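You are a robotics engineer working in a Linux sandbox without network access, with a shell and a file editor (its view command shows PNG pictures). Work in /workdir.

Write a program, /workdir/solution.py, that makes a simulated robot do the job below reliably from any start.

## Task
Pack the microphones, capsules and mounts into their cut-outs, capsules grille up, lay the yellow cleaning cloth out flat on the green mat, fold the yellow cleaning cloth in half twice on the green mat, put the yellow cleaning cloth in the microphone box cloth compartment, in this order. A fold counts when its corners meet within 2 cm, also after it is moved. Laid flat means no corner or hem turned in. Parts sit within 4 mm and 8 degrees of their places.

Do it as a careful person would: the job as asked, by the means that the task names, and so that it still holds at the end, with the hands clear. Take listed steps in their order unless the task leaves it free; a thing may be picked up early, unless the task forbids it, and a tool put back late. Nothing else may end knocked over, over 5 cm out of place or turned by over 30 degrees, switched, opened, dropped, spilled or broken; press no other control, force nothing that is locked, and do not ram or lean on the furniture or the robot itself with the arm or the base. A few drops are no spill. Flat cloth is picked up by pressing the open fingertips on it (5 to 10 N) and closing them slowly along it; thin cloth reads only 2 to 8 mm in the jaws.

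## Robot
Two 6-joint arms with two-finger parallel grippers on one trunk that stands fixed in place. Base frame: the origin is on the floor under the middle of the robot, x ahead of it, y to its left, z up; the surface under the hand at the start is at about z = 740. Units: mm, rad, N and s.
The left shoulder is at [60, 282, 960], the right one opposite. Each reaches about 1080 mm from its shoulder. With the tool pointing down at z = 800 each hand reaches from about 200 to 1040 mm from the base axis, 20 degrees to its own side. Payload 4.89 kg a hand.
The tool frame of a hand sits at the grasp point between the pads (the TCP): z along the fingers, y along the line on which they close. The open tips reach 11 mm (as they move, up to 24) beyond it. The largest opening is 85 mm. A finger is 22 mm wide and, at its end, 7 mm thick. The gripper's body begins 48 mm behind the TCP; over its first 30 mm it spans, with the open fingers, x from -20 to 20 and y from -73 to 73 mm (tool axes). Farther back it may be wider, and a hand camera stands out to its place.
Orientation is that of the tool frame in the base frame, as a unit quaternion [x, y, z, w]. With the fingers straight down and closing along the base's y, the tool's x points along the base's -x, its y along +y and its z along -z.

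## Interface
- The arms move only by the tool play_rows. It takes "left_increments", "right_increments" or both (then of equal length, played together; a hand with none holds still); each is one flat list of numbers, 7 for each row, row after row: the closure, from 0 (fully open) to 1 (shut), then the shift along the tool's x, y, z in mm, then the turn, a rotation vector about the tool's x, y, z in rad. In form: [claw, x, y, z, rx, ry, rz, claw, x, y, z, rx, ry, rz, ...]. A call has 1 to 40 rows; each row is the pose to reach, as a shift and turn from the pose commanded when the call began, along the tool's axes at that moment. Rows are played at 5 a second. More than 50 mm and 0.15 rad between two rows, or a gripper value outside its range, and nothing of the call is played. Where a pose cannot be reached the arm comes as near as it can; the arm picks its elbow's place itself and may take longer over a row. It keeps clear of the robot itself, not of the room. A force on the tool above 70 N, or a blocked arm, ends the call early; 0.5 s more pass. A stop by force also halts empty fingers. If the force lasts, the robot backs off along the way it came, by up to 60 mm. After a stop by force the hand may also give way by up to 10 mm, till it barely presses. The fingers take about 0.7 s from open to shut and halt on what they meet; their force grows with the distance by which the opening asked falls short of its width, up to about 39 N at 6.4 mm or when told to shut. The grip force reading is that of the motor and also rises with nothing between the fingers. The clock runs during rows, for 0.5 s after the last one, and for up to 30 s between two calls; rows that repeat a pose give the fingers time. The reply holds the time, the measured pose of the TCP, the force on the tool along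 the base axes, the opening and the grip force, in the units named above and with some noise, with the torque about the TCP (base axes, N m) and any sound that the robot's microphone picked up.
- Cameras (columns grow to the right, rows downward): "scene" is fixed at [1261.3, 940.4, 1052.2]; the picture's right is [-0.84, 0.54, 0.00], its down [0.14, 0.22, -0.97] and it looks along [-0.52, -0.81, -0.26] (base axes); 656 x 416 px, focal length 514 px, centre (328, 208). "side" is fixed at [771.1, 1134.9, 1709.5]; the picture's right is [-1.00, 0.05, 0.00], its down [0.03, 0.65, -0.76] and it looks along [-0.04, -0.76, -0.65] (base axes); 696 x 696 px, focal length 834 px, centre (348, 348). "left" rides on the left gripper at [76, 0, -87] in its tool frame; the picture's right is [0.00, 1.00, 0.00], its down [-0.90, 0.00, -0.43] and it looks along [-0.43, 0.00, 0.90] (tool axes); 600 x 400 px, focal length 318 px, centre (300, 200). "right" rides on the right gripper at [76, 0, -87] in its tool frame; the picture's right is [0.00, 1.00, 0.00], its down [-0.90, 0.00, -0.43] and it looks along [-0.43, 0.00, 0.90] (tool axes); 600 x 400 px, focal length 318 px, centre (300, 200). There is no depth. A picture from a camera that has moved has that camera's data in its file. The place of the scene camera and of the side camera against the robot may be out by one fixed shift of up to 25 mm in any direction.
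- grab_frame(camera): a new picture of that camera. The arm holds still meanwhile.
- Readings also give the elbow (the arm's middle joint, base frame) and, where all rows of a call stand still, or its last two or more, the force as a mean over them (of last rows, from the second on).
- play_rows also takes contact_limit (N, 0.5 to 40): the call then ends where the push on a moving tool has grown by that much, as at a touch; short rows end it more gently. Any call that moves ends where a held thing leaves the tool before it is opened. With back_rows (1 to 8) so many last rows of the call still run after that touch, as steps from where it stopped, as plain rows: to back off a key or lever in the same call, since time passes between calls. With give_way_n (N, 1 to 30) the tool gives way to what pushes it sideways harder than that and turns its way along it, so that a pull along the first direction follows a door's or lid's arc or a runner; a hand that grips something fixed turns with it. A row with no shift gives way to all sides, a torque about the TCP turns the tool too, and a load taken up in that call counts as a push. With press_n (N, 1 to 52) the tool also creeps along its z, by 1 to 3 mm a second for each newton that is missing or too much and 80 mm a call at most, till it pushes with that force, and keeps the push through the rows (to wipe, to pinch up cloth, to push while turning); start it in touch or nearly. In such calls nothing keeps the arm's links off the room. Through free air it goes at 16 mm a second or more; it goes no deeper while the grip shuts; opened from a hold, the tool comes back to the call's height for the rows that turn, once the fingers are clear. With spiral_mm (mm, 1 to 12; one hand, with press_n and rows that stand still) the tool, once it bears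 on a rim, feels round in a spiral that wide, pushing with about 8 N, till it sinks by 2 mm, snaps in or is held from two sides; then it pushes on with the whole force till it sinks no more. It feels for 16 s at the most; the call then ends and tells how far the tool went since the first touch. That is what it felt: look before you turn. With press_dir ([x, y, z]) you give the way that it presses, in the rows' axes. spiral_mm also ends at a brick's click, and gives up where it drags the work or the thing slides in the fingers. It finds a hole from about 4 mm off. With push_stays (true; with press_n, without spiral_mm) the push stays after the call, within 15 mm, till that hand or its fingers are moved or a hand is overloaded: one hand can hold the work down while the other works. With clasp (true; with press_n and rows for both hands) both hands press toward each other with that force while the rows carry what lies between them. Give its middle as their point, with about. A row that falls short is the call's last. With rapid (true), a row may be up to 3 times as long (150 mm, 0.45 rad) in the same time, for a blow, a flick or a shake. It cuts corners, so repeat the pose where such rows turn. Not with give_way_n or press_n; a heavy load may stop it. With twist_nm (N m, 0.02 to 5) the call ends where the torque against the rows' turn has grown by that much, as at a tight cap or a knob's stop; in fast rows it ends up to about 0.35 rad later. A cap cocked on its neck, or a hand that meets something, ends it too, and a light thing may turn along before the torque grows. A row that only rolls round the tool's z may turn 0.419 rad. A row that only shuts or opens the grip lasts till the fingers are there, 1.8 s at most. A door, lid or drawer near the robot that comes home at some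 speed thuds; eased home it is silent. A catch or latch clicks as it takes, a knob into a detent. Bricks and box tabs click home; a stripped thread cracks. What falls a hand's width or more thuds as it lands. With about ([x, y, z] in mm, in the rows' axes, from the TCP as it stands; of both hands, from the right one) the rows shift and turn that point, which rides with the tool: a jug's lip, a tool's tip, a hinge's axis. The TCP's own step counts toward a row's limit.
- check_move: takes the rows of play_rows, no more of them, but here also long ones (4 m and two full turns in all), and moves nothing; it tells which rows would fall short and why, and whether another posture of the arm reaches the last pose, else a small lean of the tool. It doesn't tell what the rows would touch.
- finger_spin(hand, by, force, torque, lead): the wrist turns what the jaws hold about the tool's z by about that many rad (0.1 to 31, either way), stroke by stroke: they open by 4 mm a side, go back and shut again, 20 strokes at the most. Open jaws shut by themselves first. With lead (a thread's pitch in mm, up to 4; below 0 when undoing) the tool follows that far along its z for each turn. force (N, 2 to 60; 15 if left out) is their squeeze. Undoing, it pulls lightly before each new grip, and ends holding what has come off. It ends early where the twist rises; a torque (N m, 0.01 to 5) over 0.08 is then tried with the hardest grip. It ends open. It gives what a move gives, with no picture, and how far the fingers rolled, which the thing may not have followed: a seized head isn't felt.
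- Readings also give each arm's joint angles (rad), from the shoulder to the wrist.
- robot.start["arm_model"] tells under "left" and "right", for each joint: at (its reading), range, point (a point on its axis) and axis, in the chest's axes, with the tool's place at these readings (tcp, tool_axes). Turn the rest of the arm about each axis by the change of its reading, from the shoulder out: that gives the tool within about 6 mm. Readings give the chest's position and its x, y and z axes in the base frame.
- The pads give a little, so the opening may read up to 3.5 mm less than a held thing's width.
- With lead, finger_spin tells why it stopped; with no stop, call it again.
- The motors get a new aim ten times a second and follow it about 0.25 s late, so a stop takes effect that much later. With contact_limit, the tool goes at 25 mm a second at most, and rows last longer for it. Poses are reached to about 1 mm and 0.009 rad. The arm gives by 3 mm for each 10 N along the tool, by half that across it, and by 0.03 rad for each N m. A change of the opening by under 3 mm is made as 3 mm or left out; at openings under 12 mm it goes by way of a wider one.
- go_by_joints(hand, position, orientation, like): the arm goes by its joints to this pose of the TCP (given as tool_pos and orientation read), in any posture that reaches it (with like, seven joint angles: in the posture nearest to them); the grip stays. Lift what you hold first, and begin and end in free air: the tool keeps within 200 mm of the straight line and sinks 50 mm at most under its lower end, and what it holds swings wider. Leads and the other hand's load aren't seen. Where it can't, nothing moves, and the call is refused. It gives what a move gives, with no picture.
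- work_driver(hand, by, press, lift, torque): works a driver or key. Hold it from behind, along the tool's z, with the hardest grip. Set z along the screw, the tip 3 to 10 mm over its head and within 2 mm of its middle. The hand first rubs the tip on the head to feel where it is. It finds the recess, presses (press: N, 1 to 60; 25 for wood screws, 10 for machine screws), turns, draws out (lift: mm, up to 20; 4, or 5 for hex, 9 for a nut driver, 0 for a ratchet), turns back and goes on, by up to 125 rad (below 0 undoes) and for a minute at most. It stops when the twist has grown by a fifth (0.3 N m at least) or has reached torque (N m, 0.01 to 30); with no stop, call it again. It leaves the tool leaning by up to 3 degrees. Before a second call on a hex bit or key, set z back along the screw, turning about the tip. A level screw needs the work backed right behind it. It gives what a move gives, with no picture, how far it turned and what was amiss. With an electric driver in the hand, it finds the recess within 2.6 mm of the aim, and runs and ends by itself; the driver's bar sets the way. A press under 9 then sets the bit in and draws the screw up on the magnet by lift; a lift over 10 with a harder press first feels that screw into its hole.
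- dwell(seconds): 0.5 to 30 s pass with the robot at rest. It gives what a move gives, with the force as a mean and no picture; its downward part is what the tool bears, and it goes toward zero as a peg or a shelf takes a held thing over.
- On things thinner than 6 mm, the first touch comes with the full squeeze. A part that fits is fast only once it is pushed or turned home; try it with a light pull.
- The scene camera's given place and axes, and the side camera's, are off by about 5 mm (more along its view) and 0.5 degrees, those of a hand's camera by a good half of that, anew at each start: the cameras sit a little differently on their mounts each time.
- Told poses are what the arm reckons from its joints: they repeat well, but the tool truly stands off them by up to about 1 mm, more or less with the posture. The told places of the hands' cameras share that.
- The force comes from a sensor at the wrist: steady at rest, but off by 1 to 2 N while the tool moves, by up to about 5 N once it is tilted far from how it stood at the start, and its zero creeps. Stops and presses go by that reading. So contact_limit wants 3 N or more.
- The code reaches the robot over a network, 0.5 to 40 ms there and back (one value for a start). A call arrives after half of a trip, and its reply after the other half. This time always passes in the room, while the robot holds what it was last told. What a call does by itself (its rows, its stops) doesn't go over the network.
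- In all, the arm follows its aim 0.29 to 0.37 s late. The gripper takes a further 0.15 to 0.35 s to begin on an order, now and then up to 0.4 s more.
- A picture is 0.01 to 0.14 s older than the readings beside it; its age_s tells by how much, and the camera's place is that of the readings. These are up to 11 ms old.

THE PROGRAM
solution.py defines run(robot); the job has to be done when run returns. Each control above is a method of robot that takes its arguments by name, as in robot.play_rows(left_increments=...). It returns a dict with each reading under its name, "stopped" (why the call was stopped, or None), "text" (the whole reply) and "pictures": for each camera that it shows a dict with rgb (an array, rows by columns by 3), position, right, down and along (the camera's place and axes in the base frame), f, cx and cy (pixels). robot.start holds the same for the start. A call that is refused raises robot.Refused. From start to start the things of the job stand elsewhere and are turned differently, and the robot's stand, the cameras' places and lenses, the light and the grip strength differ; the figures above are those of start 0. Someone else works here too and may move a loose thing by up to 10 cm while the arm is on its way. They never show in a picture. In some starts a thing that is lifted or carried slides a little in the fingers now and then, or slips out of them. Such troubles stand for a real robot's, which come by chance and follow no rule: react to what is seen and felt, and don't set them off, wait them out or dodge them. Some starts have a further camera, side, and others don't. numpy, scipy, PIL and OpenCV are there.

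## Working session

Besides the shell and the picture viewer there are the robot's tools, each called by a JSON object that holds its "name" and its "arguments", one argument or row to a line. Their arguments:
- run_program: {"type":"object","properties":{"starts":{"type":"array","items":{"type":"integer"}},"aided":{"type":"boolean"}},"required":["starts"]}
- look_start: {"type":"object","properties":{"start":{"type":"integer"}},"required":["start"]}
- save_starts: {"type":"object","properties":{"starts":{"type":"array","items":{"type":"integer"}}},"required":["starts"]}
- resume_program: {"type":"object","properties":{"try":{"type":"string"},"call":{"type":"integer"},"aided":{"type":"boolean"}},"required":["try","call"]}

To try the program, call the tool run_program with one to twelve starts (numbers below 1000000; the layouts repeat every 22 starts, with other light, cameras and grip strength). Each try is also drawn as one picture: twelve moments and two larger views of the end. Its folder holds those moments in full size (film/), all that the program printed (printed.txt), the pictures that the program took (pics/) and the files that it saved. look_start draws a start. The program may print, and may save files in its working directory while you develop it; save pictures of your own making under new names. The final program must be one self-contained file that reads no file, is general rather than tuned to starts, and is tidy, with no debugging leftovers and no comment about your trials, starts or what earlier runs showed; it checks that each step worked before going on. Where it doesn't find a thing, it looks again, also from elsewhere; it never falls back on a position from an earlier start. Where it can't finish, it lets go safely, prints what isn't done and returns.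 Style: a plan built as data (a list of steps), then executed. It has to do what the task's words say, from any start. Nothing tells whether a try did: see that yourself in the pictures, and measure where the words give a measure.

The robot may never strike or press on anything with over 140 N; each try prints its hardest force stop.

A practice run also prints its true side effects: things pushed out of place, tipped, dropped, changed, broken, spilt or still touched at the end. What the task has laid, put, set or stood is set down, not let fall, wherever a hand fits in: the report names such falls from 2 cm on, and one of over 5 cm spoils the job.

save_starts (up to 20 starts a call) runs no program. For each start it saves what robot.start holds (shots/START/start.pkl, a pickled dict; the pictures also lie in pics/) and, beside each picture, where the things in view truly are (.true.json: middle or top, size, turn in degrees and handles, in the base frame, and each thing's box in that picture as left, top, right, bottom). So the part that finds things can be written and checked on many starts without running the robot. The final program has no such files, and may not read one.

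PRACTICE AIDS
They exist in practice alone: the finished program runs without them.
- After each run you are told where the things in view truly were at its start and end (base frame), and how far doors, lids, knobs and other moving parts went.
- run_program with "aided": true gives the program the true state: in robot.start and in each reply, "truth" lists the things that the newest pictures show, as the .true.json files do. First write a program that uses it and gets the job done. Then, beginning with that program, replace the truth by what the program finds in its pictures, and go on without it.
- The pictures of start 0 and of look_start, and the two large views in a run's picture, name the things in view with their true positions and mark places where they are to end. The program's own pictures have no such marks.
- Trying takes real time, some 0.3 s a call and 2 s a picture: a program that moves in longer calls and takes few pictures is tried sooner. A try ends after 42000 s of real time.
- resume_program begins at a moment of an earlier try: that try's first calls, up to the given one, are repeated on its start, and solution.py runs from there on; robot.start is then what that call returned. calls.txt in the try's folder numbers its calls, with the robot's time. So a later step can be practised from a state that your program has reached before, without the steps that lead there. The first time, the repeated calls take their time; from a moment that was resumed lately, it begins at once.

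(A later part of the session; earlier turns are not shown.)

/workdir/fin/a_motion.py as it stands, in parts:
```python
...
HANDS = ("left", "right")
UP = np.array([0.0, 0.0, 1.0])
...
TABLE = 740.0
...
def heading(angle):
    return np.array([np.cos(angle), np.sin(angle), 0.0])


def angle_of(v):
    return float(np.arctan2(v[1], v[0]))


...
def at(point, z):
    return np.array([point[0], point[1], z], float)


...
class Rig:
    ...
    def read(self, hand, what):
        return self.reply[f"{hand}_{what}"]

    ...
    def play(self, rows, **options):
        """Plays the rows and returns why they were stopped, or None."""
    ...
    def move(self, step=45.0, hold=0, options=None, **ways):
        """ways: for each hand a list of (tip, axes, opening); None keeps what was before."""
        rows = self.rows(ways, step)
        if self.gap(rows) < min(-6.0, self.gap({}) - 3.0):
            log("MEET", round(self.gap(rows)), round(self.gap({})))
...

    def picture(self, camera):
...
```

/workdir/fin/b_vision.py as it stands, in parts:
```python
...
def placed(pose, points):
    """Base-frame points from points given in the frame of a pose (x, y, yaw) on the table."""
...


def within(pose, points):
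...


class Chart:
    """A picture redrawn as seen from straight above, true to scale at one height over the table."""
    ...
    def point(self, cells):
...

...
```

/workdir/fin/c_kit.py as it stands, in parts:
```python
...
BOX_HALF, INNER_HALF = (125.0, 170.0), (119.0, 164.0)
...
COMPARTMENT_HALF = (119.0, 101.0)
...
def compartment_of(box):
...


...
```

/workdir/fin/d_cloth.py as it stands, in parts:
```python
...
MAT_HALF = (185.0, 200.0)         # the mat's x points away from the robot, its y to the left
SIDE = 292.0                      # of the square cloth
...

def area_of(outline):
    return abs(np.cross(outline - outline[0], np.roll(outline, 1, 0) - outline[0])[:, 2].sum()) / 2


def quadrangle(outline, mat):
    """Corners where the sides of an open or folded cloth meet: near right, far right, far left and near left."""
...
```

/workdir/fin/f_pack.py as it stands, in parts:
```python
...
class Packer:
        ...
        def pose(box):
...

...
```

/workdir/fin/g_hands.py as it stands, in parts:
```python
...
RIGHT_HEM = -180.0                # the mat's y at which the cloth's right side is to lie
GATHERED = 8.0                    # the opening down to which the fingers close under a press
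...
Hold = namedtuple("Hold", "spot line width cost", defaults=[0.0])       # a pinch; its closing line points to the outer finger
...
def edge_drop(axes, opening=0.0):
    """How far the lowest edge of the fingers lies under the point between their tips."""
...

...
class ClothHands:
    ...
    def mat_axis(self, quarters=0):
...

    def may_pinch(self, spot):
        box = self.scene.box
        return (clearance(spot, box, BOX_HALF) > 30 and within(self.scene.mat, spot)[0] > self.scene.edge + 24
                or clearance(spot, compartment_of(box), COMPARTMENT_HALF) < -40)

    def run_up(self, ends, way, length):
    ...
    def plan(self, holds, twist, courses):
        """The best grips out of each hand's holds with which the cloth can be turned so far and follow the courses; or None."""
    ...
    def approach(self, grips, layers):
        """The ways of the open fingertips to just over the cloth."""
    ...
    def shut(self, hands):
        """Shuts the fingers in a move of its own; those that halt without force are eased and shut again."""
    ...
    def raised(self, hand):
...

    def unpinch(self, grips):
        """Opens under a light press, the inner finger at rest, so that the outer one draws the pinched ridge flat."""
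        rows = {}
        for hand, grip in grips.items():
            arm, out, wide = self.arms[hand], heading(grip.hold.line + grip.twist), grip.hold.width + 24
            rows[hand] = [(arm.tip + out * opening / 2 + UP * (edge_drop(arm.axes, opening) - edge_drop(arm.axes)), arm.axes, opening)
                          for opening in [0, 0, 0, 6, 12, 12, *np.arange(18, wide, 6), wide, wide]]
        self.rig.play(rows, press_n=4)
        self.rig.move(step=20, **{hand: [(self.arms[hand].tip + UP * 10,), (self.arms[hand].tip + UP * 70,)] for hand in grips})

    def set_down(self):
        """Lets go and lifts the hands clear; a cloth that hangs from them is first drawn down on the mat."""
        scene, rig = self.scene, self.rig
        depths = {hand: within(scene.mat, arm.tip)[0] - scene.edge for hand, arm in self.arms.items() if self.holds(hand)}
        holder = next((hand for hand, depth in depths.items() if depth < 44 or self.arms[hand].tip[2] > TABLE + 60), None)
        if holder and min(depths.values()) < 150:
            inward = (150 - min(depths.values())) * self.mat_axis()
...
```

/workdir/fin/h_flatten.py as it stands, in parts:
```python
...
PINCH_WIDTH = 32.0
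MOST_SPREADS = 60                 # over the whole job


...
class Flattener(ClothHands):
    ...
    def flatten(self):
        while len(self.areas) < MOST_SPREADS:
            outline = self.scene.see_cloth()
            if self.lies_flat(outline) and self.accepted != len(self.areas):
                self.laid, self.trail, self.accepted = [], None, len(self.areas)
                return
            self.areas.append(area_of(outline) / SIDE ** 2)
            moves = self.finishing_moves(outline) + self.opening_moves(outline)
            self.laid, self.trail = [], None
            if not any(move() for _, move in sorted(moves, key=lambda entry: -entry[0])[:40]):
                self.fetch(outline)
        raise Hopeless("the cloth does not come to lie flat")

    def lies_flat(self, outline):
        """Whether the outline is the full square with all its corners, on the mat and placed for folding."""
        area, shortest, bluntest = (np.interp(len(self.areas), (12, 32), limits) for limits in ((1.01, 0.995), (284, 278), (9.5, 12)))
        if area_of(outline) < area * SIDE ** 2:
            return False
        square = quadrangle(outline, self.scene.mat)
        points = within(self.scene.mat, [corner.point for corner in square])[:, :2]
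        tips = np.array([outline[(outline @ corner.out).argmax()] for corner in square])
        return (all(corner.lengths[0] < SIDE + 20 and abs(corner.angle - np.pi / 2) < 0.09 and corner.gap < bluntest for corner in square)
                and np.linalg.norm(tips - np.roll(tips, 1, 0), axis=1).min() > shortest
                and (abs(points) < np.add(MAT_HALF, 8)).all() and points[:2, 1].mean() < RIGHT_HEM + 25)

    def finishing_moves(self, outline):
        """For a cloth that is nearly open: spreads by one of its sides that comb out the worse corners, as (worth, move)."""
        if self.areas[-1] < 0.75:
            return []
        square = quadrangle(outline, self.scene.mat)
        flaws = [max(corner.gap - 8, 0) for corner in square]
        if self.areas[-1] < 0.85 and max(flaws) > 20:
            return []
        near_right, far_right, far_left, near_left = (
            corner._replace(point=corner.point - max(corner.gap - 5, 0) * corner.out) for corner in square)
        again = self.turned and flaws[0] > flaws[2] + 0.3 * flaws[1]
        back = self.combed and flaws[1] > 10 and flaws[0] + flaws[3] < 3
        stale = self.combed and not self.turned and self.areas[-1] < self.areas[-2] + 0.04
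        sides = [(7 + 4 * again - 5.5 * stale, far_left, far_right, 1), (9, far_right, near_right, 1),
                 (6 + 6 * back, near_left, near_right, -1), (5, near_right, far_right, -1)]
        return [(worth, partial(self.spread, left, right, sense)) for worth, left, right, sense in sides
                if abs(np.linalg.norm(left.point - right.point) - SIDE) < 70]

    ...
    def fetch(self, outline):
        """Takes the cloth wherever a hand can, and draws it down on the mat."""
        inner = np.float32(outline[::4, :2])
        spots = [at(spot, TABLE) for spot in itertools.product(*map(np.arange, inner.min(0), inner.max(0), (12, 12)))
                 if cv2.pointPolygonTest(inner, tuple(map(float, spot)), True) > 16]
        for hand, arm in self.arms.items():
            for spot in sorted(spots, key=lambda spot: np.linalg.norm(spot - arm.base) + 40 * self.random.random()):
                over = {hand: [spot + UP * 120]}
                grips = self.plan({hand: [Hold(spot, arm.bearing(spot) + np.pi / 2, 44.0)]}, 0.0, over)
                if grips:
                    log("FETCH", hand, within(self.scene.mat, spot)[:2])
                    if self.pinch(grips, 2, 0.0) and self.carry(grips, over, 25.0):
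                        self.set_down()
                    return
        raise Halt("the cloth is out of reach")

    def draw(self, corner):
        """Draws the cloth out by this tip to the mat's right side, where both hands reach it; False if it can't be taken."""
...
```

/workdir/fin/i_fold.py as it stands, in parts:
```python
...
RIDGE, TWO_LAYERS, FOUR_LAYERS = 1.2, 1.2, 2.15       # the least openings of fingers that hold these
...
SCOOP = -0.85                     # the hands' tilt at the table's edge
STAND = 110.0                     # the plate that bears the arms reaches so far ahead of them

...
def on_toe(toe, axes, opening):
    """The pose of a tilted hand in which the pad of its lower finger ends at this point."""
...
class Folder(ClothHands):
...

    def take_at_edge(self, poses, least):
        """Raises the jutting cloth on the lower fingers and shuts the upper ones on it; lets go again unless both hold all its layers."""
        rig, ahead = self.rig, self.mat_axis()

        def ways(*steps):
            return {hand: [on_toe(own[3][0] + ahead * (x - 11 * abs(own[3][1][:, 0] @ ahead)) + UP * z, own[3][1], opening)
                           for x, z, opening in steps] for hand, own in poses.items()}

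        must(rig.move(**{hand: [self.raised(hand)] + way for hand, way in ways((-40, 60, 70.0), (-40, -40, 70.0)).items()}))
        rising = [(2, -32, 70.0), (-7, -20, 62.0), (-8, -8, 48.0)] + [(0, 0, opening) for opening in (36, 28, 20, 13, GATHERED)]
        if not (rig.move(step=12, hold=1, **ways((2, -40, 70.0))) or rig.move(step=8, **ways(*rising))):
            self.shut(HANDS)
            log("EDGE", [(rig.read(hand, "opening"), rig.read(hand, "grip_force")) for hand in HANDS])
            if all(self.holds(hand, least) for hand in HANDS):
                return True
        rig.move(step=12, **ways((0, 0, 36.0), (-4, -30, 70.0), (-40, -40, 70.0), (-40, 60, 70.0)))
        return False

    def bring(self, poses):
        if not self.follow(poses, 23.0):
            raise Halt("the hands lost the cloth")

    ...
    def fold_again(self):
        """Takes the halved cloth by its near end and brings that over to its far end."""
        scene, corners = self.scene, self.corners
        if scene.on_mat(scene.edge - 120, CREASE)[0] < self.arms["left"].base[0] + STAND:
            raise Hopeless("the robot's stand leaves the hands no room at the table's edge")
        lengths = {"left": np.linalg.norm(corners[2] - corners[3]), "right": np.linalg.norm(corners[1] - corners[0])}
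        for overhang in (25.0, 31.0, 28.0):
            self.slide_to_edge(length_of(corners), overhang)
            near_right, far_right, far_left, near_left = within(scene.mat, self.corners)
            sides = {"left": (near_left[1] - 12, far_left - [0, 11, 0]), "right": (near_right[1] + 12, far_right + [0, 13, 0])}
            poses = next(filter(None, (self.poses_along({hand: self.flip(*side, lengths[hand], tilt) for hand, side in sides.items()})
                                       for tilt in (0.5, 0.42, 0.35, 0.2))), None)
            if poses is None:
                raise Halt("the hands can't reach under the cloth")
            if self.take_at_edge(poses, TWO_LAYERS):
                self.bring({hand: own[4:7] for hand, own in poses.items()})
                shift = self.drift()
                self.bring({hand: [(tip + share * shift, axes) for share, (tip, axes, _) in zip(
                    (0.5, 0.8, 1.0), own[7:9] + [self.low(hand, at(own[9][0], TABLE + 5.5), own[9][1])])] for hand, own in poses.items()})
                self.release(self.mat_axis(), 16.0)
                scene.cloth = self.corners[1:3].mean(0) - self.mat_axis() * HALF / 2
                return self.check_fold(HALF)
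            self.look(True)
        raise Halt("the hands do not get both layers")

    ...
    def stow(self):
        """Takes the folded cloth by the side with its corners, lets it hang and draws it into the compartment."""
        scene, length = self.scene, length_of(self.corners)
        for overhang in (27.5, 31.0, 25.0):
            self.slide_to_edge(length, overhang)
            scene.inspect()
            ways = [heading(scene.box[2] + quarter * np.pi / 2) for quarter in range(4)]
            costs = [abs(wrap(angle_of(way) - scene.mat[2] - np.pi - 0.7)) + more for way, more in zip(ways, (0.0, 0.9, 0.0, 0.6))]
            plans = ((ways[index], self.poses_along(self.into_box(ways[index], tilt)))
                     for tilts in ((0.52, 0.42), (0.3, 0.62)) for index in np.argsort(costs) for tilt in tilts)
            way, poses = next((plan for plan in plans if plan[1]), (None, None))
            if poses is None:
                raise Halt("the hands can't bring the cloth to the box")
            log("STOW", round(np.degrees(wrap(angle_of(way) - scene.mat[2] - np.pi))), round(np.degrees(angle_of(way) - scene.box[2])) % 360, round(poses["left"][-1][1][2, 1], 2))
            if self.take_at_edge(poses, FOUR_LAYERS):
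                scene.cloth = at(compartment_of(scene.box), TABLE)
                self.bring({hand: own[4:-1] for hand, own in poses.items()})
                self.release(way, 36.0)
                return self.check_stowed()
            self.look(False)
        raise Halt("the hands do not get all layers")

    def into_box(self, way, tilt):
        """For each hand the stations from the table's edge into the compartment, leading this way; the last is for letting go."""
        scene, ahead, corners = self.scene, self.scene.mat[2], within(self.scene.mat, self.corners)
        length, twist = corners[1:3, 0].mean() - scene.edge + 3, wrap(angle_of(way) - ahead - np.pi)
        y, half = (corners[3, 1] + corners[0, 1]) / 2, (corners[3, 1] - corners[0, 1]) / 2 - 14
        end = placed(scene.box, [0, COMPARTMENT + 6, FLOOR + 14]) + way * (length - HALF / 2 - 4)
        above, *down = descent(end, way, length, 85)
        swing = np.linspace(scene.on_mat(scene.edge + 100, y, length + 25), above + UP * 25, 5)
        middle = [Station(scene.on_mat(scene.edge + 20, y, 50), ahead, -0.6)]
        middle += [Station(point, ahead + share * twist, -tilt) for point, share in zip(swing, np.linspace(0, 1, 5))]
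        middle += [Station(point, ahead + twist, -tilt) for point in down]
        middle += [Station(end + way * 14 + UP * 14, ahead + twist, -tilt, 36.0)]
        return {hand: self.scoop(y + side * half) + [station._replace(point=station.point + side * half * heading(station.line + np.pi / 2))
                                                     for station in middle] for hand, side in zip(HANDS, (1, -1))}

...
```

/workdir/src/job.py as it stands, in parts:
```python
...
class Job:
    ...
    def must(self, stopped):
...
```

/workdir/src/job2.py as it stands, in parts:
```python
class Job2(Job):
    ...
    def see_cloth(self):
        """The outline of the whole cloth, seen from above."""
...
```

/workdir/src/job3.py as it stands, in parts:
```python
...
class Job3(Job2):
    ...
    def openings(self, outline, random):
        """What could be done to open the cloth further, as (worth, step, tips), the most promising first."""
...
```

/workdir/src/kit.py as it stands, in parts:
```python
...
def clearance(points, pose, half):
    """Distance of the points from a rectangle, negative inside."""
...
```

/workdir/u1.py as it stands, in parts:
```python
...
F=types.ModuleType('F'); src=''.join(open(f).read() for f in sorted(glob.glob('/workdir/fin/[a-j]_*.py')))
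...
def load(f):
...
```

View /workdir/v/a.jpg

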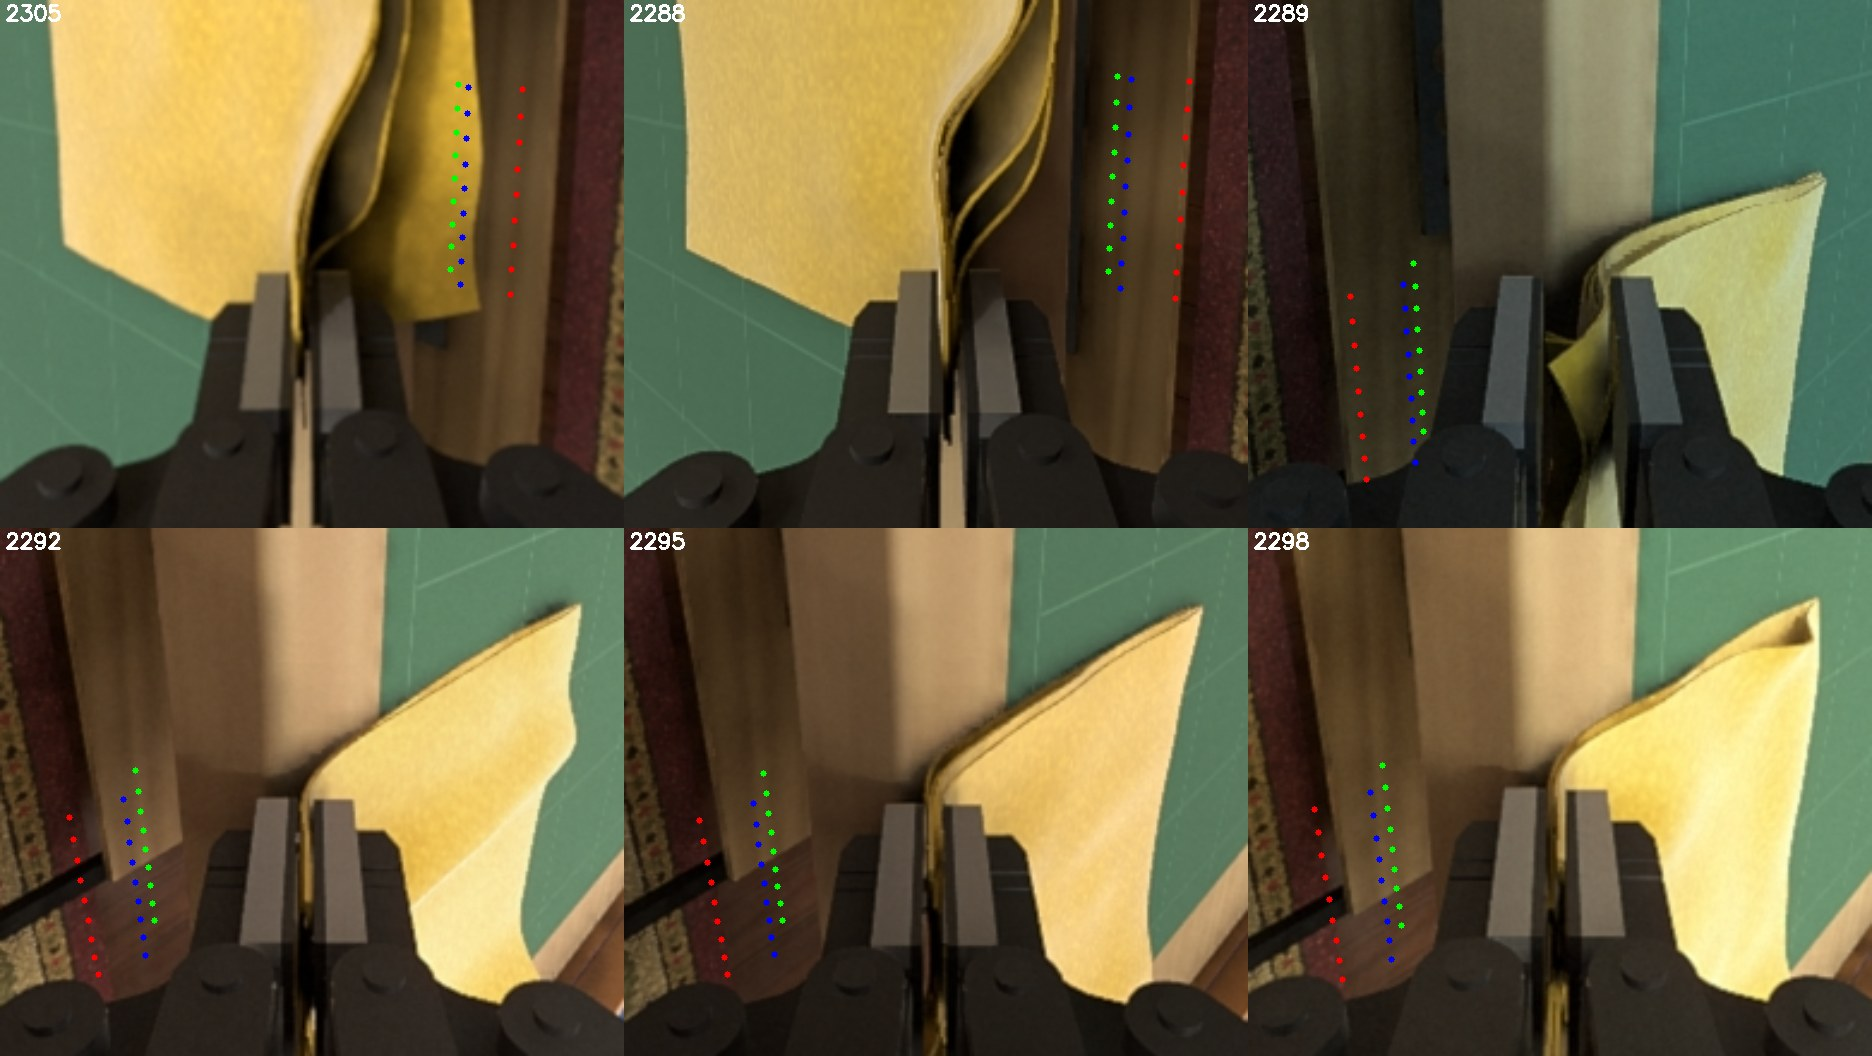

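```bash
cd /workdir && python3 - <<'E'
import re
def sub(f,a,b):
    s=open(f).read(); assert s.count(a)==1,(f,a,s.count(a)); open(f,'w').write(s.replace(a,b))

# ears
sub('fin/d_cloth.py','''def area_of(outline):''','''def tip_of(outline, corner):
    """The middle of the outline's outermost part at this corner, and its width; a corner that is turned in has a wide one."""
    axes = np.array([corner.out, np.cross(UP, corner.out), UP])
    depth, across, level = axes @ outline.T
    across = across[depth > depth.max() - 7]
    return np.array([depth.max(), (across.min() + across.max()) / 2, level[0]]) @ axes, np.ptp(across)


def area_of(outline):''')

sub('fin/g_hands.py','''            self.set_down()
            return False
        return True

    def hoist''','''            self.set_down(any(self.depth(pose[0]) < 0 for way in ways.values() for pose in way))
            return False
        return True

    def hoist''')
sub('fin/g_hands.py','''    def may_pinch(self, spot):
        box = self.scene.box
        return (clearance(spot, box, BOX_HALF) > 30 and within(self.scene.mat, spot)[0] > self.scene.edge + 24
                or clearance(spot, compartment_of(box), COMPARTMENT_HALF) < -40)
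''','''    def depth(self, point):
        """How far behind the table's front edge the point lies."""
        return within(self.scene.mat, point)[0] - self.scene.edge

    def may_pinch(self, spot):
        box = self.scene.box
        return clearance(spot, box, BOX_HALF) > 30 and self.depth(spot) > 24 or clearance(spot, compartment_of(box), COMPARTMENT_HALF) < -40
''')
sub('fin/g_hands.py','''    def unpinch(self, grips):
        """Opens under a light press, the inner finger at rest, so that the outer one draws the pinched ridge flat."""
        rows = {}
        for hand, grip in grips.items():
            arm, out, wide = self.arms[hand], heading(grip.hold.line + grip.twist), grip.hold.width + 24
            rows[hand] = [(arm.tip + out * opening / 2 + UP * (edge_drop(arm.axes, opening) - edge_drop(arm.axes)), arm.axes, opening)
                          for opening in [0, 0, 0, 6, 12, 12, *np.arange(18, wide, 6), wide, wide]]
        self.rig.play(rows, press_n=4)
        self.rig.move(step=20, **{hand: [(self.arms[hand].tip + UP * 10,), (self.arms[hand].tip + UP * 70,)] for hand in grips})

    def set_down(self):
        """Lets go and lifts the hands clear; a cloth that hangs from them is first drawn down on the mat."""
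        scene, rig = self.scene, self.rig
        depths = {hand: within(scene.mat, arm.tip)[0] - scene.edge for hand, arm in self.arms.items() if self.holds(hand)}
        holder = next((hand for hand, depth in depths.items() if depth < 44 or self.arms[hand].tip[2] > TABLE + 60), None)
''','''    def smooth(self, grips, openings, press, lead=0):
        """Opens under a press, the inner finger at rest, so that the outer one wipes outward; the fingers lead by so many rows."""
        rows = {}
        for hand, grip in grips.items():
            arm, out = self.arms[hand], heading(grip.hold.line + grip.twist)
            rows[hand] = [(arm.tip + out * (made - openings[0]) / 2 + UP * (edge_drop(arm.axes, made) - edge_drop(arm.axes, openings[0])),
                           arm.axes, asked) for made, asked in zip(openings, openings[lead:] + openings[-1:] * lead)]
        self.rig.play(rows, press_n=press)
        self.rig.move(step=20, **{hand: [(self.arms[hand].tip + UP * 10,), (self.arms[hand].tip + UP * 70,)] for hand in grips})

    def unpinch(self, grips):
        """Lets go so that the pinched ridge is drawn flat."""
        self.smooth(grips, [0, 0, 0, 6, 12, 12, *range(18, 56, 6), 56, 56], 4)

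    def set_down(self, draped=False):
        """Lets go and lifts the hands clear; a cloth that hangs from them, or over the table's edge, is first drawn down on the mat."""
        scene, rig = self.scene, self.rig
        depths = {hand: self.depth(arm.tip) for hand, arm in self.arms.items() if self.holds(hand)}
        holder = next((hand for hand, depth in depths.items() if depth < (240 if draped else 44) or self.arms[hand].tip[2] > TABLE + 60), None)
''')

sub('fin/h_flatten.py','''MOST_SPREADS = 60                 # over the whole job
''','''MOST_SPREADS = 45                 # over the whole job
BLUNT = 29.0                      # the tip of a corner that is turned in is wider than this
''')
sub('fin/h_flatten.py','''            if self.lies_flat(outline) and self.accepted != len(self.areas):
                self.laid, self.trail, self.accepted = [], None, len(self.areas)
                return
''','''            if self.lies_square(outline) and self.accepted != len(self.areas):
                if [ear for ear in self.ears(outline) if self.brush(ear)]:
                    outline = self.scene.see_cloth()
                if self.lies_square(outline) and not self.ears(outline):
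                    self.laid, self.trail, self.accepted = [], None, len(self.areas)
                    return
''')
s=open('fin/h_flatten.py').read(); a=s.index('    def lies_flat'); b=s.index('    def finishing_moves')
s=s[:a]+'''    def lies_square(self, outline):
        """Whether the outline is the full square but for small ears, on the mat and placed for folding."""
        area, shortest, slackest = (np.interp(len(self.areas), (10, 28), limits) for limits in ((1.008, 0.995), (283, 278), (10, 12)))
        if area_of(outline) < area * SIDE ** 2:
            return False
        square, tips = quadrangle(outline, self.scene.mat), []
        for corner in square:
            tip, width = tip_of(outline, corner)
            hidden = min(corner.gap, 11) * (width > BLUNT)
            tips.append(tip + hidden * corner.out)
            if corner.lengths[0] > SIDE + 20 or abs(corner.angle - np.pi / 2) > 0.09 or corner.gap - hidden > slackest:
                return False
        points = within(self.scene.mat, [corner.point for corner in square])[:, :2]
        return (np.linalg.norm(tips - np.roll(tips, 1, 0), axis=1).min() > shortest
                and (abs(points) < np.add(MAT_HALF, 8)).all() and points[:2, 1].mean() < RIGHT_HEM + 25)

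    def ears(self, outline):
        """The corners that are turned in, each with the middle of its crease as its point."""
        tips = [(corner, *tip_of(outline, corner)) for corner in quadrangle(outline, self.scene.mat)]
        return [corner._replace(point=tip) for corner, tip, width in tips if width > BLUNT]

    def brush(self, ear):
        """Sets the fingers down behind an ear and wipes it outward; False if the hand can't get at it."""
        lines = angle_of(ear.out) + np.array([0.0, 0.3, -0.3, 0.6, -0.6])
        holds = [Hold(at(ear.point - 42 * heading(line), TABLE), line, 30.0, abs(line - lines[0])) for line in lines
                 if clearance(ear.point + 28 * heading(line), self.scene.box, BOX_HALF) > 16]
        grips = holds and self.plan({"left": holds}, 0.0, {"left": [holds[0].spot + UP * 70]})
        log("BRUSH", within(self.scene.mat, ear.point)[:2].round().tolist(), grips and (round(grips["left"].hold.cost, 1), round(57 * np.hypot(*grips["left"].axes[2, :2]))))
        if grips and not self.rig.move(**self.approach(grips, 1)):
            self.smooth(grips, [30] * 6 + list(range(36, 79, 6)) + [78] * 2, 5, 2)
        return bool(grips)

'''+s[b:]
open('fin/h_flatten.py','w').write(s)

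s=open('fin/i_fold.py').read(); a=s.index('    def take_at_edge'); b=s.index('    def bring')
s=s[:a]+'''    def move_toes(self, poses, hands, *steps, step=12, hold=0):
        """Moves the lower fingers' ends through the steps (ahead, up, opening), measured from where they are to hold the cloth."""
        ahead, ways = self.mat_axis(), {}
        for hand in hands:
            toe, axes, _ = poses[hand][3]
            ways[hand] = [on_toe(toe + ahead * (x - 11 * abs(axes[:, 0] @ ahead)) + UP * z, axes, opening) for x, z, opening in steps]
        return self.rig.move(step=step, hold=hold, **ways)

    def take(self, poses, hands, least):
        """Raises the jutting cloth on the lower fingers and shuts the upper ones on it; tells whether they hold enough."""
        rising = [(2, -32, 70.0), (-7, -20, 62.0), (-8, -8, 48.0)] + [(0, 0, opening) for opening in (36, 28, 20, 13, GATHERED)]
        if self.move_toes(poses, hands, (2, -45, 78.0), hold=1) or self.move_toes(poses, hands, *rising, step=8):
            return False
        self.shut(hands)
        log("EDGE", [(hand, self.rig.read(hand, "opening"), self.rig.read(hand, "grip_force")) for hand in hands])
        return all(self.holds(hand, least) for hand in hands)

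    def back_out(self, poses, hands):
        self.move_toes(poses, hands, (0, 0, 36.0), (-24, -6, 60.0), (-40, -20, 70.0), BEFORE_EDGE)

    def take_halved(self, poses):
        return self.take(poses, HANDS, TWO_LAYERS)

    def take_quartered(self, poses):
        """Four layers droop far, so the right hand goes first; by lifting the crease it lifts the loose corners for the left one."""
        for _ in range(3 * self.take(poses, ["right"], FOUR_LAYERS)):
            if self.take(poses, ["left"], FOUR_LAYERS) and not self.layer_hangs(poses):
                return True
            self.back_out(poses, ["left"])
        return False

    def layer_hangs(self, poses):
        """Lifts the cloth a little, and looks whether a layer of it stays behind under the left fingers."""
        scene = self.scene
        self.bring({hand: [(own[3][0] + 4 * self.mat_axis() + UP * 15, own[3][1])] for hand, own in poses.items()})
        under = poses["left"][3][0] - 7 * self.mat_axis() - 8 * self.mat_axis(1)
        hue = Chart(scene.picture("left"), np.r_[under[:2], scene.mat[2]], 5.0, -10.0, 1.0).hue
        log("HANGS", np.percentile(hue[..., 1] - hue[..., 2], [10, 60, 90]).round(2).tolist())
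        return np.mean(hue[..., 1] - hue[..., 2] > 0.23) > 0.3

    def take_at_edge(self, poses, take):
        """Brings the hands down before the table's edge and takes the cloth in this way; lets go again unless that works."""
        must(self.rig.move(**{hand: [self.raised(hand)] for hand in HANDS}) or self.move_toes(poses, HANDS, OVER_EDGE, BEFORE_EDGE, step=45))
        if take(poses):
            return True
        self.back_out(poses, [hand for hand, arm in self.arms.items() if arm.opening < BEFORE_EDGE[2]] or HANDS)
        self.move_toes(poses, HANDS, OVER_EDGE)
        return False

'''+s[b:]
s=s.replace('self.take_at_edge(poses, TWO_LAYERS)','self.take_at_edge(poses, self.take_halved)').replace('self.take_at_edge(poses, FOUR_LAYERS)','self.take_at_edge(poses, self.take_quartered)')
s=s.replace('''STAND = 110.0 ''','''OVER_EDGE = (-40, 60, 78.0)       # steps of the lower fingers: high before the table's edge,
BEFORE_EDGE = (-40, -45, 78.0)    # and low enough to pass under the jutting cloth
STAND = 110.0 ''')
s=s.replace('(corners[3, 1] - corners[0, 1]) / 2 - 14','(corners[3, 1] - corners[0, 1]) / 2 - 15')
open('fin/i_fold.py','w').write(s)
E
grep -n "def parking" -A32 fin/f_pack.py; grep -n "def slide_box" -A40 fin/f_pack.py
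cat > y10.py <<'E'
from u1 import *
import re
for d in sorted(glob.glob('runs/048_*')):
    out=[]
    for l in open(d+'/log.txt'):
        if l.startswith('mat '): mat=np.array([float(x) for x in re.findall(r'-?\d+\.?\d*',l)[:3]]); mat[2]=-np.pi/4
        if l.startswith('PEEK gripped'):
            p=load(glob.glob(f'{d}/p{int(l.split()[2]):03d}_*.pkl')[0]); r=p['reading']; ax=F.Rotation.from_quat(r['left_orientation']).as_matrix(); tip=F.within(mat,np.array(r['left_tool_pos'])+24*ax[:,2])
            if tip[2]>30: continue
            P=dict(p,position=p['position']+[0,0,9]); h=F.Chart(P,np.r_[F.placed(mat,[-227,tip[1]-8,0])[:2],mat[2]],5.,-10.,1.).hue
            out.append(np.percentile(h[...,1]-h[...,2],[10,60,90]).round(2).tolist())
    print(d,out)
E
python3 y10.py
```

```text
281:    def parking(self):
282-        """The nearest pose for the box, over bare table, that leaves the mat free and the compartment within reach."""
283-        scene, bare = self.scene, False
284-        for y in (-500, -230):
285-            chart, seen = bare_table(scene.look("right", scene.on_mat(100, y), 520, scene.mat[2] + np.pi / 2), scene.mat, scene.box)
286-            bare = bare | seen
287-        solid = ndimage.binary_opening(~bare, np.ones((2, 1))) | ndimage.binary_opening(~bare, np.ones((1, 2)))
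288-        room = np.float32(chart.scale * ndimage.distance_transform_edt(~ndimage.binary_propagation(solid, mask=~bare)))
289-        rim = np.array(rectangle((0, 0), BOX_HALF, 0, 25, (0, 0), "red"))[:, :3] * [1, 1, 0]
290-        shifts = np.array([scene.on_mat(x, y) - scene.on_mat(0, 0) for x in range(-300, 451, 15) for y in range(-330, 100, 8)])
291-
292-        def swept(points, twist, share=1.0):
293-            return placed(scene.box + [0, 0, twist], points) + share * shifts[:, None]
294-
295-        def crowding(rims, margin):
296-            return 20 * np.maximum(margin - sample(room, chart.cell(rims)), 0).sum(1)
297-
298-        choices = []
299-        for twist in np.radians(np.arange(-90, 91, 5)):
300-            turning = [placed(scene.box + [0, 0, share * twist], rim) for share in (0.25, 0.5, 0.75, 1.0)]
301-            cost = (np.linalg.norm(shifts, axis=1) + 200 * abs(twist) + crowding(turning, 7).sum()
302-                    + sum(crowding(swept(rim, twist, share), margin) for share, margin in ((0.33, 9), (0.67, 14), (1.0, 14))))
303-            x, y, _ = np.moveaxis(within(scene.mat, swept(rim, twist)), 2, 0)
304-            cost += 10 * np.maximum(np.minimum(y + 238, 250 - x), 0).max(1)
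305-            middle = swept([[0, COMPARTMENT, 0]], twist)[:, 0, :2]
306-            cost += 3 * sum(np.maximum(np.linalg.norm(middle - self.arms[hand].base[:2], axis=1) - reach, 0)
307-                            for hand, reach in zip(HANDS, (740, 820)))
308-            choices.append((cost.min(), *shifts[cost.argmin(), :2], twist))
309-        log("parking", within(scene.mat, at(scene.box + min(choices)[1:], 0))[:2], np.array(min(choices)) * [1, 1, 1, 57.3])
310-        return scene.box + min(choices)[1:]
311-
312-    def slide_box(self, goal, tolerance, turn_first):
313-        """Slides the box by its divider to this pose; it is turned on the spot, before or after that."""
312:    def slide_box(self, goal, tolerance, turn_first):
313-        """Slides the box by its divider to this pose; it is turned on the spot, before or after that."""
314-        scene = self.scene
315-
316-        def pose(box):
317-            return placed(box, [0, DIVIDER, FOAM + 2.5 + 11 * abs(np.sin(lean))]), tool_down(box[2] + side, lean)
318-
319-        for attempt in range(6):
320-            scene.inspect(attempt)
321-            goal = np.r_[goal[:2], scene.box[2] + wrap(goal[2] - scene.box[2])]
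322-            log("box miss", np.linalg.norm((goal - scene.box)[:2]), np.degrees(goal[2] - scene.box[2]))
323-            if np.linalg.norm((goal - scene.box)[:2]) + 150 * abs(goal[2] - scene.box[2]) < tolerance:
324-                return
325-            between = np.r_[scene.box[:2], goal[2]] if turn_first else np.r_[goal[:2], scene.box[2]]
326-            path, choices = np.r_[np.linspace(scene.box, between, 4), np.linspace(between, goal, 4)[1:]], []
327-            for (hand, arm), side, lean in itertools.product(self.arms.items(), (0, np.pi), np.arange(-0.5, 0.51, 0.05)):
328-                poses = [pose(box) for box in path]
329-                rolls = np.array([arm.posture(*each)[1] for each in poses])
330-                if np.ptp(rolls) < 2.5 and all(arm.reaches(tip + UP * rise, axes, 6) for tip, axes in poses for rise in (0, 55)):
331-                    choices.append((6 * abs(lean) + 0.1 * abs(rolls).max() + 0.8 * (hand not in scene.errors), hand, side, lean))
332-            if not choices:
333-                break
334-            _, hand, side, lean = min(choices)
335-            tip, axes = pose(scene.box)
336-            scene.go(hand, at(tip, TABLE + HOVER), axes)
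337-            if hand in scene.errors and not scene.track_box(scene.picture(hand)):
338-                continue
339-            if self.grasp(hand, *pose(scene.box), 24.0, 4.5):
340-                self.rig.move(step=12, hold=1, **{hand: [pose(box) for box in path[1:]]})
341-                scene.box = goal
342-                self.let_go(hand, 24.0)
343-        raise Halt("the box does not come to its place")
344-
345-    def park_box(self):
346-        self.scene.inspect()
347-        if self.home is None:
348-            self.home = self.scene.box
349-        self.slide_box(self.parking(), 15.0, True)
350-
351-    def return_box(self):
352-        if self.home is not None:
runs/048_start2288 [[0.11, 0.13, 0.14], [0.07, 0.15, 0.17]]
runs/048_start2289 [[0.11, 0.12, 0.13], [0.12, 0.13, 0.13]]
runs/048_start2291 []
runs/048_start2292 [[0.07, 0.14, 0.15], [0.06, 0.11, 0.12]]
runs/048_start2294 [[0.11, 0.13, 0.14]]
runs/048_start2295 [[0.13, 0.15, 0.15], [0.09, 0.12, 0.13]]
runs/048_start2298 [[0.12, 0.15, 0.15], [0.11, 0.12, 0.13]]
runs/048_start2300 [[0.12, 0.13, 0.14], [0.11, 0.13, 0.14]]
runs/048_start2302 [[0.07, 0.16, 0.17], [0.13, 0.14, 0.15]]
runs/048_start2305 [[0.05, 0.14, 0.15], [0.25, 0.26, 0.26]]
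runs/048_start2307 [[0.1, 0.12, 0.13], [0.1, 0.11, 0.12]]
runs/048_start2308 []
```

```bash
cd /workdir; ls; ls fin; wc -l fin/*.py; cat build.sh; cat wall.py
```

```text
build.sh
close.pkl
coll.pkl
cyc.py
dv.py
exp1.py
exp10.py
exp11.py
exp12.py
exp13.py
exp14.py
exp15.py
exp16.py
exp17.py
exp18.py
exp19.py
exp2.py
exp20.py
exp21.py
exp22.py
exp3.py
exp4.py
exp5.py
exp6.py
exp7.py
exp8.py
exp9.py
exph.py
exphead.py
fake.py
fake2.py
fake3.py
fake4.py
fake5.py
fake6.py
fake7.py
fake8.py
fin
flats.pkl
lastpics.py
lay.py
m1.py
mk.sh
mont.py
names.py
old
parked.pkl
pics
reach.py
runs
shots
show.py
solution.py
src
st.py
start0
t1.py
t10.py
t11.py
t12.py
t13.py
t14.py
t15.py
t16.py
t17.py
t18.py
t19.py
t2.py
t20.py
t21.py
t3.py
t4.py
t5.py
t6.py
t7.py
t8.py
t9.py
tools_summary.py
u1.py
u10.py
u11.py
u12.py
u13.py
u14.py
u15.py
u16.py
u17.py
u18.py
u19.py
u2.py
u20.py
u21.py
u22.py
u23.py
u24.py
u25.py
u26.py
u27.py
u28.py
u29.py
u3.py
u4.py
u5.py
u6.py
u7.py
u8.py
u9.py
v
var.sh
w1.py
w10.py
w11.py
w12.py
w13.py
w14.py
w15.py
w2.py
w3.py
w4.py
w5.py
w6.py
w7.py
w8.py
w9.py
wall.py
x1.py
x2.py
x3.py
x4.py
x5.py
x6.py
x7.py
xh.py
y1.py
y10.py
y2.py
y3.py
y4.py
y5.py
y6.py
y7.py
y8.py
y9.py
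z1.py
z2.py
a_motion.py
b_vision.py
c_kit.py
d_cloth.py
dev.py
e_scene.py
f_pack.py
g_hands.py
h_flatten.py
i_fold.py
j_plan.py
   238 fin/a_motion.py
   190 fin/b_vision.py
   238 fin/c_kit.py
   158 fin/d_cloth.py
    68 fin/dev.py
   181 fin/e_scene.py
   353 fin/f_pack.py
   225 fin/g_hands.py
   228 fin/h_flatten.py
   300 fin/i_fold.py
    63 fin/j_plan.py
  2242 total
#!/bin/bash
cd /workdir; mode=$1; shift
if [ $mode = final ]; then cat fin/[a-j]_*.py | grep -vE '^\s*log\(' > solution.py; else cat fin/[a-j]_*.py fin/dev.py "$@" > solution.py; fi
python3 -c "import ast;ast.parse(open('/workdir/solution.py').read())"
WALL[0]=1050
```

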